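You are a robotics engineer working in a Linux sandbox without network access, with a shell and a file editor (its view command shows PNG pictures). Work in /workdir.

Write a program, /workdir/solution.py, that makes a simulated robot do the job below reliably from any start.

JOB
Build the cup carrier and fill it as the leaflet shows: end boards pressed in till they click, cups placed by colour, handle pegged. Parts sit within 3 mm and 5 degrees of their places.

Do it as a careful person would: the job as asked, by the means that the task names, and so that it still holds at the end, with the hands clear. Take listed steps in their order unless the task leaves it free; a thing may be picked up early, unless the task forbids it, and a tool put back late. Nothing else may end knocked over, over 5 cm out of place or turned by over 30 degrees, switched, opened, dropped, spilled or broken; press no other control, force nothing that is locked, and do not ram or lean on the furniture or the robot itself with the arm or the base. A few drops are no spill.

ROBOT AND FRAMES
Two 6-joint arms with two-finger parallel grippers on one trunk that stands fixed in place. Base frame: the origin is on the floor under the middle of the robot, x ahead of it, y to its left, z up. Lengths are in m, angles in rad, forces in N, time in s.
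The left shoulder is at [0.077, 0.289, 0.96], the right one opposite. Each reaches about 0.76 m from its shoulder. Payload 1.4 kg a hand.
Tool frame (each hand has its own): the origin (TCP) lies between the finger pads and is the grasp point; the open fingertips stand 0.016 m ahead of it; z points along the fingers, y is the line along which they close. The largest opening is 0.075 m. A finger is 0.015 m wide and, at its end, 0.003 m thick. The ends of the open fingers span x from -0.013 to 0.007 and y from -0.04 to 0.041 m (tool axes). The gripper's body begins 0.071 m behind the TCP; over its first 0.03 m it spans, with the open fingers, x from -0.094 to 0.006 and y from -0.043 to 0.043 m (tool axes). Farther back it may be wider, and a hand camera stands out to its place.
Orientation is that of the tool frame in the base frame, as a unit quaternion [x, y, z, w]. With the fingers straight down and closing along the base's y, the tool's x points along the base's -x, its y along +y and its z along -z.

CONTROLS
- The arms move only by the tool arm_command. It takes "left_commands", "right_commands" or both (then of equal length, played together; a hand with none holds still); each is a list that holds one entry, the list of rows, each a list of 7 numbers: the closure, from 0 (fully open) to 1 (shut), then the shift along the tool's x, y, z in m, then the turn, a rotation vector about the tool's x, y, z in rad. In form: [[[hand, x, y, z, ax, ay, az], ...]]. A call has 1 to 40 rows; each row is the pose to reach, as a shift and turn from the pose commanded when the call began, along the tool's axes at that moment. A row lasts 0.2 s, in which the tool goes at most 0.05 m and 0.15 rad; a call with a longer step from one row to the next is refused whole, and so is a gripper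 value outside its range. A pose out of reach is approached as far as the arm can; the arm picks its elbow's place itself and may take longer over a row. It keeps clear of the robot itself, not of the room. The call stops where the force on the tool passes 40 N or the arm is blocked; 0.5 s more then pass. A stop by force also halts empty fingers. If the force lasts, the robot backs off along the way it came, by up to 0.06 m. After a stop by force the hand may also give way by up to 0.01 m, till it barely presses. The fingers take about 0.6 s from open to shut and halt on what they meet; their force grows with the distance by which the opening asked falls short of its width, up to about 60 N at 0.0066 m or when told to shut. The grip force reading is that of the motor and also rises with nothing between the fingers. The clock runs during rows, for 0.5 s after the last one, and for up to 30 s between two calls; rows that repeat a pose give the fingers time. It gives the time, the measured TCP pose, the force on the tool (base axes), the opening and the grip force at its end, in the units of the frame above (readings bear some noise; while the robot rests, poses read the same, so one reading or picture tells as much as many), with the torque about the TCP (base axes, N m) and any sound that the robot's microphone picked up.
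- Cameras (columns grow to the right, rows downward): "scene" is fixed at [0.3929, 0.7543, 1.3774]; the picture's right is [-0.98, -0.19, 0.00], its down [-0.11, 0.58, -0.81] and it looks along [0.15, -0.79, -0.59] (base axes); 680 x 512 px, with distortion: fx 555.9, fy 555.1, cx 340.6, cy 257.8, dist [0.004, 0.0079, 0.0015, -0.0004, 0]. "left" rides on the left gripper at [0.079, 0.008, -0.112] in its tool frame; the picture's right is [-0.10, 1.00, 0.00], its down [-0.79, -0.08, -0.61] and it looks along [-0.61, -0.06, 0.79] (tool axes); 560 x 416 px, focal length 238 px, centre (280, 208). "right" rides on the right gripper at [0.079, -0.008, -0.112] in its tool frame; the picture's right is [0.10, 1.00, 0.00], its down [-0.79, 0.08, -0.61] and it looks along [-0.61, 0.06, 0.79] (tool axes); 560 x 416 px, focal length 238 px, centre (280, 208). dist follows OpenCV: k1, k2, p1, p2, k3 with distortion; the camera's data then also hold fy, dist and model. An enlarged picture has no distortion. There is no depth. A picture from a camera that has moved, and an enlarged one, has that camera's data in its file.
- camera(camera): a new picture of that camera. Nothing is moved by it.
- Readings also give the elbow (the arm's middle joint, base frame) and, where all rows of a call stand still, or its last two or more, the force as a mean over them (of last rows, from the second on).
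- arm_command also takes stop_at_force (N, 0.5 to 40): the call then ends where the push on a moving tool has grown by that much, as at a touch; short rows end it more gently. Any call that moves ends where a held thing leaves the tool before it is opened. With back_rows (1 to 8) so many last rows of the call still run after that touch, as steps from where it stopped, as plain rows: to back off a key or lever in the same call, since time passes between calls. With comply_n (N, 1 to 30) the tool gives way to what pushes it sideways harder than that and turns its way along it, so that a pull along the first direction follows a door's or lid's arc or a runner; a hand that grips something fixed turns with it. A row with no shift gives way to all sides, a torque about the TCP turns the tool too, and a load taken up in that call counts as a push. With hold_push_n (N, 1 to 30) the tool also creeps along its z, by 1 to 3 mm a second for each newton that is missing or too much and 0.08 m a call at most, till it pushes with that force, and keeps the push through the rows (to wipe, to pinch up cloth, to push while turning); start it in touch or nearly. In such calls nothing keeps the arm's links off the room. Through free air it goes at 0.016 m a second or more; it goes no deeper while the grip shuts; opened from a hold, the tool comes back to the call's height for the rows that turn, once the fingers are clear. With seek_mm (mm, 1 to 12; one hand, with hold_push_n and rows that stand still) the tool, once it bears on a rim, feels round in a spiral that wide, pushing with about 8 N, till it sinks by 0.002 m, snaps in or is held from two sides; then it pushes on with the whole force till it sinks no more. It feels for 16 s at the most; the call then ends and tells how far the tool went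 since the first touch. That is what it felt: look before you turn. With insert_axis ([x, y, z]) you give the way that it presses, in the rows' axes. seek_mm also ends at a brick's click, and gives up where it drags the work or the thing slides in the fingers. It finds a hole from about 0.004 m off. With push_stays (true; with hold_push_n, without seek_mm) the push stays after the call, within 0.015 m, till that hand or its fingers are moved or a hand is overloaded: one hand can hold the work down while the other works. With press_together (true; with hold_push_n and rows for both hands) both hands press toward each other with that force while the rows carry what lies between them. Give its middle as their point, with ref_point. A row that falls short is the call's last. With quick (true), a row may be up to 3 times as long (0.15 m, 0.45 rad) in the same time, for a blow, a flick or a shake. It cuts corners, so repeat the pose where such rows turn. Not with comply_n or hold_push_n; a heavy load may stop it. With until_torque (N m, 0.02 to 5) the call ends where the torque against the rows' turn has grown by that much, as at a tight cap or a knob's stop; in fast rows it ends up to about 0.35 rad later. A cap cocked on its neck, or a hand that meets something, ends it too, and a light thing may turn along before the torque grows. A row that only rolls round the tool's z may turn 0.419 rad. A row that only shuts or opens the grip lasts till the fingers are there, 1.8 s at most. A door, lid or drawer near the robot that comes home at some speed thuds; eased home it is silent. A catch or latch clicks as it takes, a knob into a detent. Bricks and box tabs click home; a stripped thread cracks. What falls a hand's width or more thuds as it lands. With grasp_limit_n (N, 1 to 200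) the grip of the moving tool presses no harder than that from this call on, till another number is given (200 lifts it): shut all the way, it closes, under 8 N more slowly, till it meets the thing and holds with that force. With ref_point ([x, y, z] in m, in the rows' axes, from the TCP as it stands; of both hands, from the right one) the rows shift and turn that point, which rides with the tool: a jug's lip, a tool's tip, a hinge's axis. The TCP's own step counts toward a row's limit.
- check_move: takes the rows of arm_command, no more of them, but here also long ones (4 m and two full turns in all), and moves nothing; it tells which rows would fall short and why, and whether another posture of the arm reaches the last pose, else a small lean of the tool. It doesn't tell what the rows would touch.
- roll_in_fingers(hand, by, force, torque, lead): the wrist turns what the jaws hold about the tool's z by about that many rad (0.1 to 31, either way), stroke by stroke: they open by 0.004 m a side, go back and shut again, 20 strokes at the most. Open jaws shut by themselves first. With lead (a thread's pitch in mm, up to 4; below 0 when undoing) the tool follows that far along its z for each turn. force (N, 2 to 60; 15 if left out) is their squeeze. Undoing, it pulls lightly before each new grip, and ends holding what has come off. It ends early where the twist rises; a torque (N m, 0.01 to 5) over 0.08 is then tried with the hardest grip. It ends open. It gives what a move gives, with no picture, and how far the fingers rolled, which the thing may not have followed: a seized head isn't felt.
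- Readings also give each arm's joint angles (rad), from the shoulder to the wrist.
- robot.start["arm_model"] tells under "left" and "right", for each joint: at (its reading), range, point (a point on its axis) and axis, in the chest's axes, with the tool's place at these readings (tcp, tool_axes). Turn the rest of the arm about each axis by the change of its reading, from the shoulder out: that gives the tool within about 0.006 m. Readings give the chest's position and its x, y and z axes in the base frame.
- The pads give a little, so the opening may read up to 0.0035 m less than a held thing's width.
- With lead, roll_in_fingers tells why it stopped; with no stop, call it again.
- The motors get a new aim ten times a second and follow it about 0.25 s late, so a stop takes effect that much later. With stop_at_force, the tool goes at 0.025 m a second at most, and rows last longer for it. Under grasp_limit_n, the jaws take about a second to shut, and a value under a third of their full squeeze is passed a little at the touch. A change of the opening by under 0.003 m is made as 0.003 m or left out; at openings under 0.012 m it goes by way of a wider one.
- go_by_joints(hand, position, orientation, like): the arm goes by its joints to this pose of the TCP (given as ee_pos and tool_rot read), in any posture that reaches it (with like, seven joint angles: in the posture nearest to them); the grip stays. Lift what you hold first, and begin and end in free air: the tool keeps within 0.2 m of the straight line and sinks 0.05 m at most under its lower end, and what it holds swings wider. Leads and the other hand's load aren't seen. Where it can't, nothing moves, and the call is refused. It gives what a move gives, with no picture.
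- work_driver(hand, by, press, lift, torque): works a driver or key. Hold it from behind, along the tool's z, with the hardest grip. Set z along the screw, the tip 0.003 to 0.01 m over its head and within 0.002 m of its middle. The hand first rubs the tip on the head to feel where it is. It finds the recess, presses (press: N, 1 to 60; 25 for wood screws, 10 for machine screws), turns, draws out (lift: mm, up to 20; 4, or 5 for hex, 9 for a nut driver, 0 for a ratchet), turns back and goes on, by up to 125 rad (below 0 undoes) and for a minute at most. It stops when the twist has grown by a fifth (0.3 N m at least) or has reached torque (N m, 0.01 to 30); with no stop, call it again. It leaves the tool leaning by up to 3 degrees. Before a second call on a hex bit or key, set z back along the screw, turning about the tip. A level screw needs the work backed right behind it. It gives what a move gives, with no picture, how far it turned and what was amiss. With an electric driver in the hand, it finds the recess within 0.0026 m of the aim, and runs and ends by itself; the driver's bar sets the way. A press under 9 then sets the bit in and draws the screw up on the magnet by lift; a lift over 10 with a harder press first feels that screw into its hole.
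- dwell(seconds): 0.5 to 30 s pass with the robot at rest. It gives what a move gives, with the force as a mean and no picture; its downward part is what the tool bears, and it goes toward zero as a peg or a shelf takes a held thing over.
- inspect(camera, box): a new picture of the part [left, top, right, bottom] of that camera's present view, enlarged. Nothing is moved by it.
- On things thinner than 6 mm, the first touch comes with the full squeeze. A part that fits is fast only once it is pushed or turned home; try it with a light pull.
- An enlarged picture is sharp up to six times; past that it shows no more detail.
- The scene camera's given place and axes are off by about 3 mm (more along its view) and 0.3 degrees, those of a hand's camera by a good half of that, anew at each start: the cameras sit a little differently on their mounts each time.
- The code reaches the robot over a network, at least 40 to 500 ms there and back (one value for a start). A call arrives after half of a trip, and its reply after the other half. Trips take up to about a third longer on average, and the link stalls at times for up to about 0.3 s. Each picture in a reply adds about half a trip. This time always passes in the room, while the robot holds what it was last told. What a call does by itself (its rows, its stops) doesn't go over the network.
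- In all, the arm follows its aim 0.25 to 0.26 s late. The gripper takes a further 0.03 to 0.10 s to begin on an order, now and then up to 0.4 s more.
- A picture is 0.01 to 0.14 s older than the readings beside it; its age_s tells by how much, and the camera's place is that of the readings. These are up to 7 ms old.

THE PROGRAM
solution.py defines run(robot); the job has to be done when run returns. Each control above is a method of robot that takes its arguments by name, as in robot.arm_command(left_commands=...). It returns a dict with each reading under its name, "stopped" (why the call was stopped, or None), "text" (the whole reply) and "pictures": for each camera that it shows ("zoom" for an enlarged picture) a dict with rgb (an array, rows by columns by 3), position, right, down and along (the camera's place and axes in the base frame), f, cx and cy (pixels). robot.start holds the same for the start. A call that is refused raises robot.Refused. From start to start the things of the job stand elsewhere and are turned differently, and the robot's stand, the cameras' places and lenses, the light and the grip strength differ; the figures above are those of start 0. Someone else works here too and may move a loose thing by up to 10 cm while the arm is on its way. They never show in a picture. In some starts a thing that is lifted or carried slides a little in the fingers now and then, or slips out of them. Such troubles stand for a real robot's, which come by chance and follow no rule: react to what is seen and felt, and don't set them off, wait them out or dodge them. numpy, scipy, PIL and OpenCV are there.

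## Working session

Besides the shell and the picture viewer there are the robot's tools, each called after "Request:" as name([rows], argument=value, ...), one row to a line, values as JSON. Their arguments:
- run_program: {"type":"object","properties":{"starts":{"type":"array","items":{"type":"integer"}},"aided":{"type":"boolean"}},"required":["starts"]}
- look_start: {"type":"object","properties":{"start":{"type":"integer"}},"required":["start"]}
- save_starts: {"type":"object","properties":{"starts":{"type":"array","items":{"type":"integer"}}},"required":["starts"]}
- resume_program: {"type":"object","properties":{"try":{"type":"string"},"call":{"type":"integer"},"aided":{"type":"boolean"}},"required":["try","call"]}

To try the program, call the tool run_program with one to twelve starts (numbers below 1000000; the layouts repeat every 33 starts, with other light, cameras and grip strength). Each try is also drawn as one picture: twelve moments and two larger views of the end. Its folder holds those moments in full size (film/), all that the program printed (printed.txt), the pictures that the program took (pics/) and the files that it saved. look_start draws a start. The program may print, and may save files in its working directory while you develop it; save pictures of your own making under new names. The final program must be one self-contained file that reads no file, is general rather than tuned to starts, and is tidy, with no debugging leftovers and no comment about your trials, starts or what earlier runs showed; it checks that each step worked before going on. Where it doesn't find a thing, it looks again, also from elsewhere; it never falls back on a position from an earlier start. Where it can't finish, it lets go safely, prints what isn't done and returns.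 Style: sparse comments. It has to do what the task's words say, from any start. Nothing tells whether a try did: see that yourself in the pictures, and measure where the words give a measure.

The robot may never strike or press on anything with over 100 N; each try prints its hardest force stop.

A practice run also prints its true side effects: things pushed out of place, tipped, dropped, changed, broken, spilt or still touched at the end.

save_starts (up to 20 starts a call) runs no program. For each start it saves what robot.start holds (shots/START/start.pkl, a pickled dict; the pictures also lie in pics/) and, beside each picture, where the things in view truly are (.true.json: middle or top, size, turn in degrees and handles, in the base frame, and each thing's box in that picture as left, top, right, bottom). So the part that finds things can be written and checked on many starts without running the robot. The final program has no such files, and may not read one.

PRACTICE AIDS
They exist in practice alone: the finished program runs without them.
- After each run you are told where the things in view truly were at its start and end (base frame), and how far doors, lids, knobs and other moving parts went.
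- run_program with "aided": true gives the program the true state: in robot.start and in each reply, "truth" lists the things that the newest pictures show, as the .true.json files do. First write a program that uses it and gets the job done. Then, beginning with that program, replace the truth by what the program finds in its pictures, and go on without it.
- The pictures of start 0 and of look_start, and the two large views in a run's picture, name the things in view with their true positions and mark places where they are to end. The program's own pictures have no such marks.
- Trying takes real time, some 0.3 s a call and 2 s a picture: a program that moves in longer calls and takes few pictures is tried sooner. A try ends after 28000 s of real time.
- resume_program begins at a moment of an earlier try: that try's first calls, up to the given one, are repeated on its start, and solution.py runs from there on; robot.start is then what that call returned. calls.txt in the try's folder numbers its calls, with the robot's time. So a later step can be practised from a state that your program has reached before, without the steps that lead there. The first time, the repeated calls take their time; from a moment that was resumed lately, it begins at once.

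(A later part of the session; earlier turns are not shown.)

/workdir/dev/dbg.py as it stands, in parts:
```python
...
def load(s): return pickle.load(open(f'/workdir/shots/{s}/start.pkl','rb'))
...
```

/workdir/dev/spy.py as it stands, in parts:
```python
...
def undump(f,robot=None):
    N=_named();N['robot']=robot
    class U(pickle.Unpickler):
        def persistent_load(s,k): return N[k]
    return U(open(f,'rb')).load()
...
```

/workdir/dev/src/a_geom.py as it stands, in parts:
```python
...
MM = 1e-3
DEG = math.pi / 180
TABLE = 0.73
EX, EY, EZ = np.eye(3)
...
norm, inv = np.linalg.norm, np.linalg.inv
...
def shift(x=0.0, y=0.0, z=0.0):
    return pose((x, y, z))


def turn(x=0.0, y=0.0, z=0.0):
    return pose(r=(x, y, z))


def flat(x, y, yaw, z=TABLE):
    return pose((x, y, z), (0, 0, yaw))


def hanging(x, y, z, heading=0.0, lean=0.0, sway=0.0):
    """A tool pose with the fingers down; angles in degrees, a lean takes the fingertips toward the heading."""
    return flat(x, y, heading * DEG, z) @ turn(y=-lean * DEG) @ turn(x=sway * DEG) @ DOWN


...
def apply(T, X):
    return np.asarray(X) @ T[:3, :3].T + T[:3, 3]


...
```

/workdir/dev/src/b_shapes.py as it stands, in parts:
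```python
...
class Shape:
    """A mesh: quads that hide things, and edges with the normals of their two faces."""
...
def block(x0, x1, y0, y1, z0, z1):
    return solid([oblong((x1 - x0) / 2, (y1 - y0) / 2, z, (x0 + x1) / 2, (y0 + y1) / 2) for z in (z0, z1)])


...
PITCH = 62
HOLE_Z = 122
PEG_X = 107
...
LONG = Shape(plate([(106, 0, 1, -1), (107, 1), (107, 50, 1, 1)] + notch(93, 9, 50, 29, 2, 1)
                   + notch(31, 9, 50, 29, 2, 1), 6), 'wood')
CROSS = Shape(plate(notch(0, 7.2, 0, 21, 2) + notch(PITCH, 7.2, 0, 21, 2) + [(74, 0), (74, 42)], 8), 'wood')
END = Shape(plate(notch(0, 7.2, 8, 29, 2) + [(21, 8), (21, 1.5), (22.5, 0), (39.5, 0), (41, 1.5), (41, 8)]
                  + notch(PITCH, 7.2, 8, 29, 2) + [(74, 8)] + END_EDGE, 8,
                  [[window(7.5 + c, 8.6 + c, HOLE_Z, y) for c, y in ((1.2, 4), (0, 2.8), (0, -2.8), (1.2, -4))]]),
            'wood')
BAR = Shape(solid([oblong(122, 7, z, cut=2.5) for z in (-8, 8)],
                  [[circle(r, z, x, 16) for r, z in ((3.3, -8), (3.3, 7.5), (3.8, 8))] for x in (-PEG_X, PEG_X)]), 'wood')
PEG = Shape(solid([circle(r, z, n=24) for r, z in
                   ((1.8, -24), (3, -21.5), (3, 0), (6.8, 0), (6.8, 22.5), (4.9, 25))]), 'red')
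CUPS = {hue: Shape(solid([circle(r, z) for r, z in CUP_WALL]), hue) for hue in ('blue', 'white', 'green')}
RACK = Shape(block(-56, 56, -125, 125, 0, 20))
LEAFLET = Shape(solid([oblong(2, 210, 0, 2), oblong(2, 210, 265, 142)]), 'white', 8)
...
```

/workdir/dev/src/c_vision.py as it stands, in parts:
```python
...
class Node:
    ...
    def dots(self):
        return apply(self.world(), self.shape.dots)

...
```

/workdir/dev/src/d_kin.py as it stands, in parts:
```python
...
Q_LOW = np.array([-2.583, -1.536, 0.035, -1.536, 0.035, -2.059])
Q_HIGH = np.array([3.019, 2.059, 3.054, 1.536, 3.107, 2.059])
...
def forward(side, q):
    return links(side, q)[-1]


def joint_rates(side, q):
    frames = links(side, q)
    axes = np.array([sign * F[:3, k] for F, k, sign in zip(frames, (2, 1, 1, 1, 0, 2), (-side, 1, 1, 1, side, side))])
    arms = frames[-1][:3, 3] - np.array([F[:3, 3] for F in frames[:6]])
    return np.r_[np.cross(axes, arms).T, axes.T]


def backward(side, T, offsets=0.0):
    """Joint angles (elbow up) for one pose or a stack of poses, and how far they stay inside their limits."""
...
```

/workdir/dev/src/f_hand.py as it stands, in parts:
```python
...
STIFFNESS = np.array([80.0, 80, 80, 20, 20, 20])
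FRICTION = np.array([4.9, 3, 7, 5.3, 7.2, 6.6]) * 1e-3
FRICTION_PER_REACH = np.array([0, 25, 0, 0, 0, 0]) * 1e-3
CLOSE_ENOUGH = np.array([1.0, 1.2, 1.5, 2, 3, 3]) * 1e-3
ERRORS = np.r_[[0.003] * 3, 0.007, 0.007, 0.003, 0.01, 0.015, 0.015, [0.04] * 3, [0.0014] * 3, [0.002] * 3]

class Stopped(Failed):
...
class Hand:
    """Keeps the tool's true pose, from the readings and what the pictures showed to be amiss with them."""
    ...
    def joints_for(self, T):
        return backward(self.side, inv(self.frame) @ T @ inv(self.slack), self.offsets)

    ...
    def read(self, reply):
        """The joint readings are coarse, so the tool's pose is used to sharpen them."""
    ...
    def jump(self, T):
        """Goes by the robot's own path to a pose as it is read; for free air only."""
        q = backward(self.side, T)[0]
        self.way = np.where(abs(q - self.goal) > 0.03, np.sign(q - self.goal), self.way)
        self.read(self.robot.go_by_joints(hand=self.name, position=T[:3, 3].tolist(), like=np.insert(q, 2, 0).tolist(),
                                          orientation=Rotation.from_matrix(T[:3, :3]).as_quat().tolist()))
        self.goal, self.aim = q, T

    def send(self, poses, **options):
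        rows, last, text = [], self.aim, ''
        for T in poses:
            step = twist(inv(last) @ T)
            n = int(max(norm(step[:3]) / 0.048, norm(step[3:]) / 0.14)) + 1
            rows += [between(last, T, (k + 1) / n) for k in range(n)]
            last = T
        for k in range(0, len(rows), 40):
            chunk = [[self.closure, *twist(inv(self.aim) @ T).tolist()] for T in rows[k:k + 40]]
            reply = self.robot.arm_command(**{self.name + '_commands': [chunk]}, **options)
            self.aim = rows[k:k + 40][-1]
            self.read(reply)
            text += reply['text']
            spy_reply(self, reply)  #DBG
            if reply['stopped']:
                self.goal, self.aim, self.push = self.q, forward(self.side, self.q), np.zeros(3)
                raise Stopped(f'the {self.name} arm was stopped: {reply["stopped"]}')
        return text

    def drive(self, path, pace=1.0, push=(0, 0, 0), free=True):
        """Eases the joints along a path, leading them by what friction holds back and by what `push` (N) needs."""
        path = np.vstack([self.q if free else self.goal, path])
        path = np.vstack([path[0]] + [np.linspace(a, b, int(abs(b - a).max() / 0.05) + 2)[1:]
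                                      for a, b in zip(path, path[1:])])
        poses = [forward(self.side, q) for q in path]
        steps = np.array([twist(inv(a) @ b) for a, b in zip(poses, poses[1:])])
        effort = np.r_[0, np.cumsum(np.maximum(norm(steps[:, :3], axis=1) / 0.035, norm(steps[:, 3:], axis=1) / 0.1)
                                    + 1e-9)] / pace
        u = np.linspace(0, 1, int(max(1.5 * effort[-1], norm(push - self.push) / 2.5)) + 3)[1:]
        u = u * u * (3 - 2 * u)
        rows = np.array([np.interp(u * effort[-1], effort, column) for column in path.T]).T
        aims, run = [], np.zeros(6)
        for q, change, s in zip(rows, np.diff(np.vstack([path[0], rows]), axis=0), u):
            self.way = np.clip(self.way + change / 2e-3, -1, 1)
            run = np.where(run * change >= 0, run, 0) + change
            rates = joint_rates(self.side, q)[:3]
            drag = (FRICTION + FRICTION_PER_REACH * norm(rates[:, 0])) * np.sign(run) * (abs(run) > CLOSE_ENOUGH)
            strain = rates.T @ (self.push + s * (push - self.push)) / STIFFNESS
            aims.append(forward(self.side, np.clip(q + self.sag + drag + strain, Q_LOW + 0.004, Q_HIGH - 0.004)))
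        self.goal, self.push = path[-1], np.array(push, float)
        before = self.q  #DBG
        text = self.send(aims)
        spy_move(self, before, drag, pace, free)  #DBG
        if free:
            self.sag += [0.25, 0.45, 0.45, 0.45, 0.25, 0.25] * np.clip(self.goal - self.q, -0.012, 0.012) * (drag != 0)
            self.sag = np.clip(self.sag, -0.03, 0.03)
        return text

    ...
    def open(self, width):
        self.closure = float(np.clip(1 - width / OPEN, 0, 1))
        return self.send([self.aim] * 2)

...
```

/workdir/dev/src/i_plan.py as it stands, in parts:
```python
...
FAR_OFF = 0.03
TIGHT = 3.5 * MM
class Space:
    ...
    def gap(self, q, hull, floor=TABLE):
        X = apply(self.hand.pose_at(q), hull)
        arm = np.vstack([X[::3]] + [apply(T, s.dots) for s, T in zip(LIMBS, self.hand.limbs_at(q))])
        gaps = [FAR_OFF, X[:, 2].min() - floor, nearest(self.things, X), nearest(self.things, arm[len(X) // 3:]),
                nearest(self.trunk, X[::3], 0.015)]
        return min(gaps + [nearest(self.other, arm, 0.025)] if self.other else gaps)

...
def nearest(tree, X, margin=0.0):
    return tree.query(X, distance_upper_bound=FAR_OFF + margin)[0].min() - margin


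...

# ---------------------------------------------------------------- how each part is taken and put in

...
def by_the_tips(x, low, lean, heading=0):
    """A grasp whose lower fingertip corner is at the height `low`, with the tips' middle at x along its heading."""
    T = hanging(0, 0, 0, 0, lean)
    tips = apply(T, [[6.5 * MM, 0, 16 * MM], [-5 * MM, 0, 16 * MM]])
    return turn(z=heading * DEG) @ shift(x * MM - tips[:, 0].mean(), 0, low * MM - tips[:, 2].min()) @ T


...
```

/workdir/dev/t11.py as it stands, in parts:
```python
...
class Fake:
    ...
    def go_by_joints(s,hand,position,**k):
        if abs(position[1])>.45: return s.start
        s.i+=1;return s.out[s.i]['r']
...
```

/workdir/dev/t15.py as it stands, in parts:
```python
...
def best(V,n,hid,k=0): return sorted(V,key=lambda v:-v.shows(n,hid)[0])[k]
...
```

```bash
cd /workdir/runs; awk '$1>=43 && $1<=70' 018_start1/log.txt | cut -c1-250; echo; tail -n 32 018_start12/log.txt | grep -v '^ ' | cut -c1-250;  tail -n 30 018_start14/log.txt | grep -v '^ ' | cut -c1-250; python - <<'EOF'
import pickle,numpy as np
np.set_printoptions(precision=1,suppress=True,linewidth=200)
f=open('018_start1/moves.pkl','rb')
try:
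  while 1:
    m=pickle.load(f)
    if 44<=m['n']<=68: print(m['n'],m['free'],(m['goal']-m['q0'])*1e3,(m['goal']-m['q'])*1e3,m['sag']*1e3,m['force'])
except EOFError: pass
EOF
```

```text
43 86s look [1.3, 2.0] [0.72, 0.81] 42 [ 1.9  0.3  1.7 -0.3  0.1  0.1] [-1.1 -1.4  1.2 -0.2  0.3  0.2]
47 91s look [1.3, 2.1] [0.72, 0.81] 8 [ 0.1 -0.6 -0.7  0.  -0.1 -0.1] [-0.2  0.4 -0.6  0.2  0.3 -0. ]
48 93s TRY - [-0.3  0.4 10.6 -0.3] [-0.4  0.1  4.5 -0.2] [-0.4  0.1  4.5 -0.2] [ 0.6 -0.3 -0.2]
53 102s    reply left left hand out of reach, approached as far as the arm can: row 6 (row 6: the arm would meet the other arm; short by 0.01 m and 0.017 rad)
53 102s TRY d2.5/3 [ 2.  -2.5 14.2  0. ] [ 1.4 -2.3  6.5 -0. ] [ 0.5 -3.5  6.4 -0.2] [-2.2  2.2  3.6]
58 106s look [1.3, 2.1] [0.72, 0.82] 5 [-0.8 -0.2 -1.5  0.1 -0.   0.1] [ 0.1  0.3  0.9 -0.1 -0.1 -0.1]
60 111s    reply left left hand out of reach, approached as far as the arm can: row 4 (row 4: the arm would meet the other arm; short by 0.023 m and 0.087 rad)
60 111s TRY c4/5 [ 2.3 -2.3 13.8 -0. ] [ 1.5 -2.   8.3 -0.1] [-1.3 -3.8  8.2 -0.5] [2.9 0.4 6.8]
61 112s    reply left left hand out of reach, approached as far as the arm can: row 1 (row 1: the arm would meet the other arm; short by 0.012 m and 0.017 rad)
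62 114s    reply left left hand out of reach, approached as far as the arm can: row 3 (row 3: the arm would meet the other arm; short by 0.008 m and 0.0 rad)
65 121s TRY d2/7 [-2.8 -3.5  5.8 -0.8] [-1.9 -4.6  7.3 -0.9] [-1.8 -4.5  6.5 -1.2] [-1.8  3.2 19.8]
67 125s    reply left left hand out of reach, approached as far as the arm can: row 3 (row 3: the arm would meet the other arm; short by 0.008 m and 0.017 rad)
70 126s look [1.3, 2.1] [0.71, 0.83] 13 [-2.4  1.1 -0.6  0.1 -0.2 -0.1] [ 0.9  0.8  0.7 -0.1 -0.2  0. ]

97 174s TRY d1.5/3 [-0.4 -0.7 10.4 -0.1] [-0.4 -0.2  6.9 -0.1] [-1.1 -1.3 -0.7  0.1] [ 1.8 -1.5  0.9]
102 184s TRY d2.5/3 [ 1.7  1.1 11.4  0.2] [ 1.6 -0.6  6.2  0. ] [-1.6 -1.4  0.3  0.2] [-0.8  1.1  0. ]
107 188s look [1.3, 3.3] [0.78, 0.87] 7 [-0.8  0.  -0.8  0.   0.   0. ] [-0.7 -0.1 -0.1 -0.1 -0.   0.1]
109 194s TRY c4/5 [ 3.9  2.2 15.5 -0.1] [ 4.   1.4  8.6 -0.1] [ 1.5  2.1  7.1 -0.3] [-1.7  2.1  3. ]
114 203s    reply left stops so far: 1, the hardest at 40 N | stopped in row 12 (left hand): the force on the tool passed its limit at 40 N (the readings are from after the stop); the commanded pose is now the measured one
114 203s Traceback (most recent call last):
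<run_path>.Stopped: the left arm was stopped: stopped in row 12 (left hand): the force on the tool passed its limit at 40 N (the readings are from after the stop); the commanded pose is now the measured one

114 203s end 221 33
200 314s look [1.3, 3.5] [0.77, 0.82] 12 [-0.2  0.4 -0.2 -0.1  0.   0. ] [ 0.6 -0.1  0.2  0.1 -0.1 -0.1]
202 319s TRY c4/5 [ 5.2 -2.  14.1  0.1] [3.9 0.6 7.5 0.4] [10.4  0.5  3.9  0.3] [-1.9  1.4  2.1]
207 326s    reply left stops so far: 1, the hardest at 40 N | stopped in row 3 (left hand): the force on the tool passed its limit at 40 N (the readings are from after the stop); the commanded pose is now the measured one
207 326s Traceback (most recent call last):
<run_path>.Stopped: the left arm was stopped: stopped in row 3 (left hand): the force on the tool passed its limit at 40 N (the readings are from after the stop); the commanded pose is now the measured one

207 326s end 352 35
44 True [ -6.9  10.8  24.  -40.6  -2.5  -3. ] [-1.9 -2.9 -2.   1.   0.3 -3.8] [ 1.5  1.1  0.4 -2.2  1.1  0.2] [ 0.  -0.5  0. ]
45 True [ -1.8  13.8  13.6 -31.4   0.3  -3.7] [-2.8  0.1 -0.9 -1.2 -1.1  0.2] [ 1.  -0.2 -0.5 -1.7  1.1  0.2] [ 0.9 -0.9  0.3]
48 False [ -3.3  13.3   3.5 -13.9  -3.8  -1.5] [-2.9  2.6 -2.7  2.4 -1.8 -3. ] [ 0.3 -0.2 -0.9 -2.3  1.1  0.3] [ 0.6 -0.3 -0.2]
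49 False [ -1.1  -7.4 -18.3  28.6  -1.1   2.5] [-4.5 -9.2 -5.7  4.2 -1.3 -2.2] [ 0.3 -0.2 -0.9 -2.3  1.1  0.3] [ 0.4  0.9 -0.6]
50 True [ -5.3 -19.2 -29.3  37.7  -1.5  -3.8] [-1.  -7.3 -7.6  5.5 -1.2 -1.7] [ 0.3 -0.2 -0.9 -2.3  1.1  0.3] [ 0.1 -0.3 -0.7]
51 True [ -0.9   9.2   8.3 -26.8  -1.2  -1.6] [-2.3  8.1 -1.6  2.7 -0.9 -3.2] [ 0.  -3.5 -4.3  0.2  1.1 -0.2] [-0.1  0.6  0.1]
52 False [ -2.2  19.3   7.3 -17.4  -0.9  -3.1] [-2.8  1.9  7.4 -6.9 -0.8 -3.5] [ 0.   0.2 -5.   1.4  1.1 -0.2] [ 0.2 -0.3  1.7]
54 False [ -4.5 -13.9   2.3  16.2   1.2  -2.1] [ -4.2 -17.    6.7  -2.7   0.4   0. ] [ 0.   0.2 -5.   1.4  1.1 -0.2] [-0.5  0.1 -1.8]
55 True [ -4.8 -35.4  -1.5  23.6   0.1  -2.7] [ -4.  -26.   22.9  -9.8  -1.4  -3.4] [ 0.   0.2 -5.   1.4  1.1 -0.2] [-1.7  1.1 -0.4]
56 True [ -3.9  -9.3  38.6 -42.2  -1.4  -3.3] [-3.1 -9.6 20.9 -8.  -1.1 -3.8] [-0.9 -5.2  0.4 -3.   1.1 -0.2] [ 0.5 -1.5 -0.4]
59 False [ -2.5   0.7  40.7 -41.   -3.4  -3.4] [-2.7  3.  12.7 -8.2 -2.1 -2.6] [-1.7 -9.5  5.8 -6.6  1.1 -1.1] [ 2.3 -0.1  4.4]
61 False [-7.5 -5.1 -6.6 17.7  1.4  0.3] [-7.  -9.1 -8.2 17.7  1.6  1.3] [-1.7 -9.5  5.8 -6.6  1.1 -1.1] [2.1 1.3 7.5]
62 True [ -5.3 -22.3 -26.1  49.    1.7   1.9] [ -7.5 -22.1 -26.7  50.5   2.2   5.9] [-1.7 -9.5  5.8 -6.6  1.1 -1.1] [1.8 1.1 7.7]
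63 True [ -7.4  -5.1 -11.4  18.3   2.2   6. ] [ -7.4  -3.5 -15.7  23.1   2.5   4.9] [ -3.6 -14.9   0.4  -1.2   1.1  -1.1] [ 1.9  3.3 10.7]
64 False [-7.3  7.9 -7.1  3.   2.6  5. ] [-9.  10.3 -5.3  3.6  0.   5.2] [ -5.5 -16.5  -5.    4.2   1.1   0.1] [ 0.4  2.4 15.4]
66 False [-17.   -6.6 -10.9  25.8 -13.5   6.2] [-16.6  -8.7 -11.1  26.2 -12.3   5.2] [ -5.5 -16.5  -5.    4.2   1.1   0.1] [-0.7  2.8  9.4]
67 True [-19.3 -21.9 -29.   57.1 -12.6   2.9] [-20.  -20.5 -31.1  59.2 -13.6   3.8] [ -5.5 -16.5  -5.    4.2   1.1   0.1] [2.2 2.5 9.6]
68 True [-19.9  -3.5 -15.8  26.9 -13.6   3.9] [-24.6  -3.7 -15.7  30.5 -21.3   7.9] [ -8.5 -21.9 -10.4   9.6  -1.9   0.1] [ 0.   2.1 13. ]
```

```bash
cd /workdir/dev; cat > t28.py <<'EOF'
from dbg import *
for f in ('018_start1/look0047','018_start12/look0107','018_start14/look0200','017_start1/look0146','017_start14/look0302','017_start14/look0246'):
    job,views,*_=undump(f'../runs/{f}.pkl');L,R=job.hands
    D=np.array([[cKDTree(a.dots()).query(b.dots())[0].min() for b in R.body] for a in L.body])*1e3
    i,j=np.unravel_index(D.argmin(),D.shape);print(f,D.min().round(),L.body[i].name,i,R.body[j].name,j,norm(L.tool.T[:3,3]-R.tool.T[:3,3]))
EOF
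python t28.py; grep -h "out of reach" ../runs/017*/log.txt | head -3
```

```text
018_start1/look0047 58.0 palm 2 finger 1 0.1692759081251877
018_start12/look0107 41.0 limb 6 finger 1 0.2081869564907538
018_start14/look0200 63.0 limb 5 finger 1 0.2184524529247003
017_start1/look0146 52.0 palm 2 finger 0 0.17080095092275133
017_start14/look0302 45.0 finger 0 finger 0 0.16505999365515536
017_start14/look0246 85.0 finger 0 finger 1 0.22074625951713492
    raise Failed(f'the {parts[0].name} is out of reach')
<run_path>.Failed: the cross slat is out of reach
```

```bash
cd /workdir/dev
python - <<'EOF'
s=open('src/f_hand.py').read()
a=s.index("            if reply['stopped']:");b=s.index("    def drive(")
s=s[:a]+'''            if reply['stopped'] or 'out of reach' in reply['text']:
                self.goal, self.aim, self.push = self.q, forward(self.side, self.q), np.zeros(3)
                if not reply['stopped']:
                    self.jump(self.aim)
                raise Stopped(f'the {self.name} arm was stopped: {reply["stopped"] or "out of reach"}')
        return text

    def friction(self, q):
        return FRICTION + FRICTION_PER_REACH * norm(joint_rates(self.side, q)[:3, 0])

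    def command(self, q, push):
        q = q + self.sag + joint_rates(self.side, q)[:3].T @ push / STIFFNESS
        return forward(self.side, np.clip(q, Q_LOW + 0.004, Q_HIGH - 0.004))

    def shake(self, push, vigour=1.0, rows=12):
        """Jiggles all joints just past their friction while pushing lightly, so that a part slips into its seat."""
        t = np.arange(1, rows + 1)[:, None]
        waves = np.sin(2 * math.pi * t / SHAKE_PERIODS + 1e4 * self.q) * np.minimum(np.minimum(t, rows - t) / 2, 1)
        self.push, self.way = np.array(push, float), np.zeros(6)
        return self.send([self.command(self.goal + w * vigour * SHAKE * self.friction(self.goal), self.push) for w in waves])

'''+s[b:]
a=s.index("            rates = joint_rates(self.side, q)[:3]");b=s.index("        self.goal, self.push = path[-1]")
s=s[:a]+'''            drag = self.friction(q) * np.sign(run) * (abs(run) > CLOSE_ENOUGH)
            aims.append(self.command(q + drag, self.push + s * (push - self.push)))
'''+s[b:]
s=s.replace("ERRORS = np","SHAKE, SHAKE_PERIODS = np.array([2.2, 1.6, 2.2, 3, 3, 3]), np.array([4.3, 3.4, 5.2, 3.8, 4.7, 3.1])\nERRORS = np")
open('src/f_hand.py','w').write(s)

s=open('src/b_shapes.py').read()
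s=s.replace("RACK = Shape(block(-56, 56, -125, 125, 0, 20))","RACK = Shape(block(-56, 56, -125, 125, 0, 20), 'dark')")
open('src/b_shapes.py','w').write(s)

s=open('src/i_plan.py').read()
s=s.replace("nearest(self.other, arm, 0.025)","nearest(self.other, arm, 0.05)")
a=s.index("# ---------------------------------------------------------------- how each part")
open('src/i_plan.py','w').write(s[:a].rstrip()+'\n')
EOF
git init -q /workdir/dev 2>/dev/null; mv src/i_plan.py src/i_space.py; mv src/j_cell.py src/k_cell.py; mv src/k_job.py src/m_job.py
cat > src/j_grasps.py <<'EOF'
# ---------------------------------------------------------------- how each part is taken and put in

class Grasp:
    def __init__(self, T, width, cost, fitting=True):
        self.T, self.width, self.cost, self.fitting = T, width * MM, cost, fitting


class Kind:
    """A part's grasps, spare opening (taking, leaving), grip force, symmetry and the stroke that puts it in.

    `mouths` are the distances from home at which it meets an opening, `push` the force that seats it."""

    def __init__(self, grasps, spare, squeeze, turns, mouths, push, way=-EZ):
        self.grasps, self.spare, self.squeeze = grasps, np.array(spare) * MM, squeeze
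        self.turns = np.array([turn(z=2 * math.pi * k / turns) for k in range(turns)])
        self.mouths, self.push, self.way = np.array(mouths) * MM, push, way


def by_the_tips(x, low, lean, heading=0):
    """A grasp whose lower fingertip corner is at the height `low`, with the tips' middle at x along its heading."""
    T = hanging(0, 0, 0, 0, lean)
    tips = apply(T, [[6.5 * MM, 0, 16 * MM], [-5 * MM, 0, 16 * MM]])
    return turn(z=heading * DEG) @ shift(x * MM - tips[:, 0].mean(), 0, low * MM - tips[:, 2].min()) @ T


HOVER = 0.045
CUP = Kind([Grasp(by_the_tips(-3 + lean / 5, 56, lean), 48.6, abs(lean - 12) / 20) for lean in (-12, 0, 12, 23, 34, 44)],
           (18, 6), 25, 24, [42], 2)
KINDS = {
    LONG: Kind([Grasp(by_the_tips(x, 28, lean), 6, abs(x) / 30 + abs(lean - 5) / 25)
                for x in (-62, 0, 58) for lean in (-15, 0, 10, 20, 32, 42)], (18, 14), 60, 2, [8], 5),
    CROSS: Kind([Grasp(by_the_tips(x, low, lean), 8, abs(x) / 40 + abs(lean - 5) / 25 + low / 10 - 2.2)
                 for x, low in ((-40, 30), (-31, 22), (26, 22), (38, 31), (44, 32))
                 for lean in (-15, -7, 0, 8, 18, 30, 42, 52)], (11, 11), 200, 2, [42, 21], 8),
    END: Kind([Grasp(by_the_tips(-4 + lean / 3, low, lean), 8, abs(lean - 5) / 20 + 0.3 * (low < 90))
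               for low in (72, 96) for lean in (-15, -7, 0, 8, 16, 26)]
              + [Grasp(by_the_tips(-3 + lean / 4, 103, lean, 90), 37, 1.5 + abs(lean - 15) / 20)
                 for lean in (-10, 0, 10, 20, 30, 40)], (13, 13), 200, 2, [42, 21, 8], 35),
    BAR: Kind([Grasp(by_the_tips(-109 + lean / 30, -5.5, lean), 14, abs(lean - 35) / 15) for lean in (35, 42)]
              + [Grasp(by_the_tips(108, -5.5, lean, 180), 14, abs(lean) / 15) for lean in (-20, -10, 0, 10)]
              + [Grasp(by_the_tips(x, -5.5, lean), 14, abs(x) / 50 + lean / 30, False)
                 for x in (-100, -50, 0) for lean in (0, 15, 30, 42)], (22, 12), 200, 2, [219, 33], 0, EX),
    PEG: Kind([Grasp(hanging(0, 0, 19 * MM, 0, lean) @ shift(x=0.5 * MM, z=-11.5 * MM), 13.6, abs(lean) / 60)
               for lean in (-120, -105, -90, -72, -58, -48, -20, 0, 20, 40, 48, 58, 68, 78, 90, 105, 120)],
              (18, 8), 40, 24, [24], 5),
    **{shape: CUP for shape in CUPS.values()}}

# The leaflet: where the parts go on the base.
PLACES = {
    LONG: [shift(0, y * MM, 6 * MM) for y in (-PITCH, 0, PITCH)],
    CROSS: [flat(x * MM, 0, math.pi / 2, 14 * MM) for x in (-31, 31)],
    END: [flat(x * MM, 0, math.pi / 2, 6 * MM) for x in (-93, 93)],
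    **{CUPS[hue]: [shift(x * MM, 31 * MM, 14 * MM), shift(-x * MM, -31 * MM, 14 * MM)]
       for hue, x in (('blue', -PITCH), ('green', PITCH), ('white', 0))},
    BAR: [shift(z=(6 + HOLE_Z) * MM)],
    PEG: [shift(x * MM, 0, (14 + HOLE_Z) * MM) for x in (-PEG_X, PEG_X)]}


class Option:
    """One way to be at a part: its pose as the grasp takes it, and the joint angles along the stroke that leads there."""

    def __init__(self, part, joints, cost):
        self.part, self.joints, self.cost, self.gap = part, joints, cost, None


def alike(shape, poses):
    """All the poses that a part can't be told apart in; a lying peg is also taken a little from the side."""
    turns = KINDS[shape].turns
    if shape is PEG and poses[0][2, 2] < 0.7:
        level = [T @ turn(z=math.atan2(T[2, 1], T[2, 0])) for T in poses]
        return np.array([T @ turn(z=(half + roll) * DEG) for T in level for half in (0, 180) for roll in (0, -12, 12)])
    return np.array([T @ R for T in poses for R in turns])


def strokes(shape, poses, grasp, fitting):
    """The tool's poses on its way to each of the part's poses, from home backward."""
    kind = KINDS[shape]
    length = kind.mouths[0] + 0.02 if fitting else HOVER
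    backs = -length * poses[:, :3, :3] @ kind.way if fitting else np.tile(length * EZ, (len(poses), 1))
    tools = np.repeat((poses @ grasp.T)[:, None], int(length / 0.04) + 2, 1)
    tools[..., :3, 3] += np.linspace(0, 1, tools.shape[1])[:, None] * backs[:, None]
    return tools


def awkwardness(hand, tools):
    joints, margin = hand.joints_for(tools)
    margin, wrist = margin.min(-1), abs(joints[..., 4:] - [math.pi / 2, 0]).max(-2)
    return joints, np.where(margin > 0.06, 10 * np.maximum(0.3 - margin, 0) + wrist @ [0.8, 0.3], np.inf)


def tightness(gap):
    return np.inf if gap < TIGHT else 0.025 / gap - 0.025 / FAR_OFF


def reach(spaces, shape, poses, fitting=False, only=None):
    """For each (hand, grasp) that can get at a part in one of these poses, the best way of doing so."""
    kind, poses, found = KINDS[shape], alike(shape, poses), {}
    for space, grasp in itertools.product(spaces, kind.grasps):
        if fitting > grasp.fitting or (only is not None and (space.hand, grasp) not in only):
            continue
        hull = space.hand.hull(grasp.width + kind.spare[int(fitting)])
        choices = [Option(*o) for o in zip(poses, *awkwardness(space.hand, strokes(shape, poses, grasp, fitting)))]
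        while (best := min(choices, key=lambda o: o.cost)).cost < np.inf and best.gap is None:
            best.gap = space.gap(best.joints[0], hull, TABLE - 0.02)
            if best.gap > TIGHT:
                best.gap = min([best.gap] + [space.gap(q, hull, TABLE - 0.02) for q in best.joints[1:]])
            low = apply(best.part @ grasp.T, hull)[:, 2].min() - TABLE
            best.cost += tightness(best.gap) + (np.inf if low < -MM else 0.6 * max(0, 2 - low / MM))
        if best.cost < np.inf:
            found[space.hand, grasp] = best
    return found


def pair(picks, puts):
    """The best (cost, hand, grasp, pick, put) with one grasp for both."""
    plans = [(pick.cost + grasp.cost + puts[hand, grasp].cost, hand, grasp, pick, puts[hand, grasp])
             for (hand, grasp), pick in picks.items() if (hand, grasp) in puts]
    return min(plans, key=lambda p: p[0], default=(np.inf, None, None, None, None))
EOF
cat > t29.py <<'EOF'
from dbg import *
h=Hand.__new__(Hand)
for lean in (0,10,20,30,40,50):
  print(lean,[next((round(r,2) for r in np.arange(.9,.2,-.01) if backward(-1,hanging(.06+r,-.3,z,0,lean)@turn(z=roll*DEG))[1]>.06),0) for z in(.745,.79,.86) for roll in(0,90)])
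EOF
python t29.py
```

```text
0 [np.float64(0.48), np.float64(0.52), np.float64(0.48), np.float64(0.52), np.float64(0.46), np.float64(0.5)]
10 [np.float64(0.52), np.float64(0.56), np.float64(0.52), np.float64(0.56), np.float64(0.5), np.float64(0.55)]
20 [np.float64(0.56), np.float64(0.61), np.float64(0.56), np.float64(0.6), np.float64(0.55), np.float64(0.59)]
30 [np.float64(0.61), np.float64(0.64), np.float64(0.6), np.float64(0.64), np.float64(0.59), np.float64(0.63)]
40 [np.float64(0.65), np.float64(0.68), np.float64(0.64), np.float64(0.68), np.float64(0.63), np.float64(0.67)]
50 [np.float64(0.68), np.float64(0.7), np.float64(0.68), np.float64(0.71), np.float64(0.67), np.float64(0.7)]
```

```bash
cd /workdir; ls dev dev/src; wc -l dev/src/*
```

```text
dev:
X.pkl
__pycache__
build.py
cal1.pkl
dbg.py
exp1.py
grid.py
k.py
kin0.py
live.py
map0.pkl
map1.pkl
map12.pkl
map14.pkl
map15.pkl
map16.pkl
map21.pkl
map28.pkl
map3.pkl
map5.pkl
mont.py
o0
o1
obs.pkl
off.py
rect.py
sf.py
spy.py
src
st0.pkl
st1.pkl
st12.pkl
st14.pkl
st15.pkl
st16.pkl
st21.pkl
st28.pkl
st3.pkl
st5.pkl
sv0.pkl
sv1.pkl
sv12.pkl
sv14.pkl
sv15.pkl
sv16.pkl
sv21.pkl
sv28.pkl
sv3.pkl
sv5.pkl
t1.py
t10.py
t11.py
t12.py
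t13.py
t14.py
t15.py
t16.py
t17.py
t18.py
t19.py
t2.py
t20.py
t21.py
t22.py
t23.py
t24.py
t25.py
t26.py
t27.py
t28.py
t29.py
t3.py
t4.py
t5.py
t6.py
t7.py
t8.py
t9.py
tab.pkl
top.py
v

dev/src:
a_geom.py
b_shapes.py
c_vision.py
d_kin.py
e_find.py
f_hand.py
g_survey.py
h_stock.py
i_space.py
j_grasps.py
k_cell.py
m_job.py
   82 dev/src/a_geom.py
  154 dev/src/b_shapes.py
  281 dev/src/c_vision.py
   46 dev/src/d_kin.py
   87 dev/src/e_find.py
  189 dev/src/f_hand.py
   76 dev/src/g_survey.py
   73 dev/src/h_stock.py
   59 dev/src/i_space.py
  118 dev/src/j_grasps.py
   97 dev/src/k_cell.py
  133 dev/src/m_job.py
 1395 total
```

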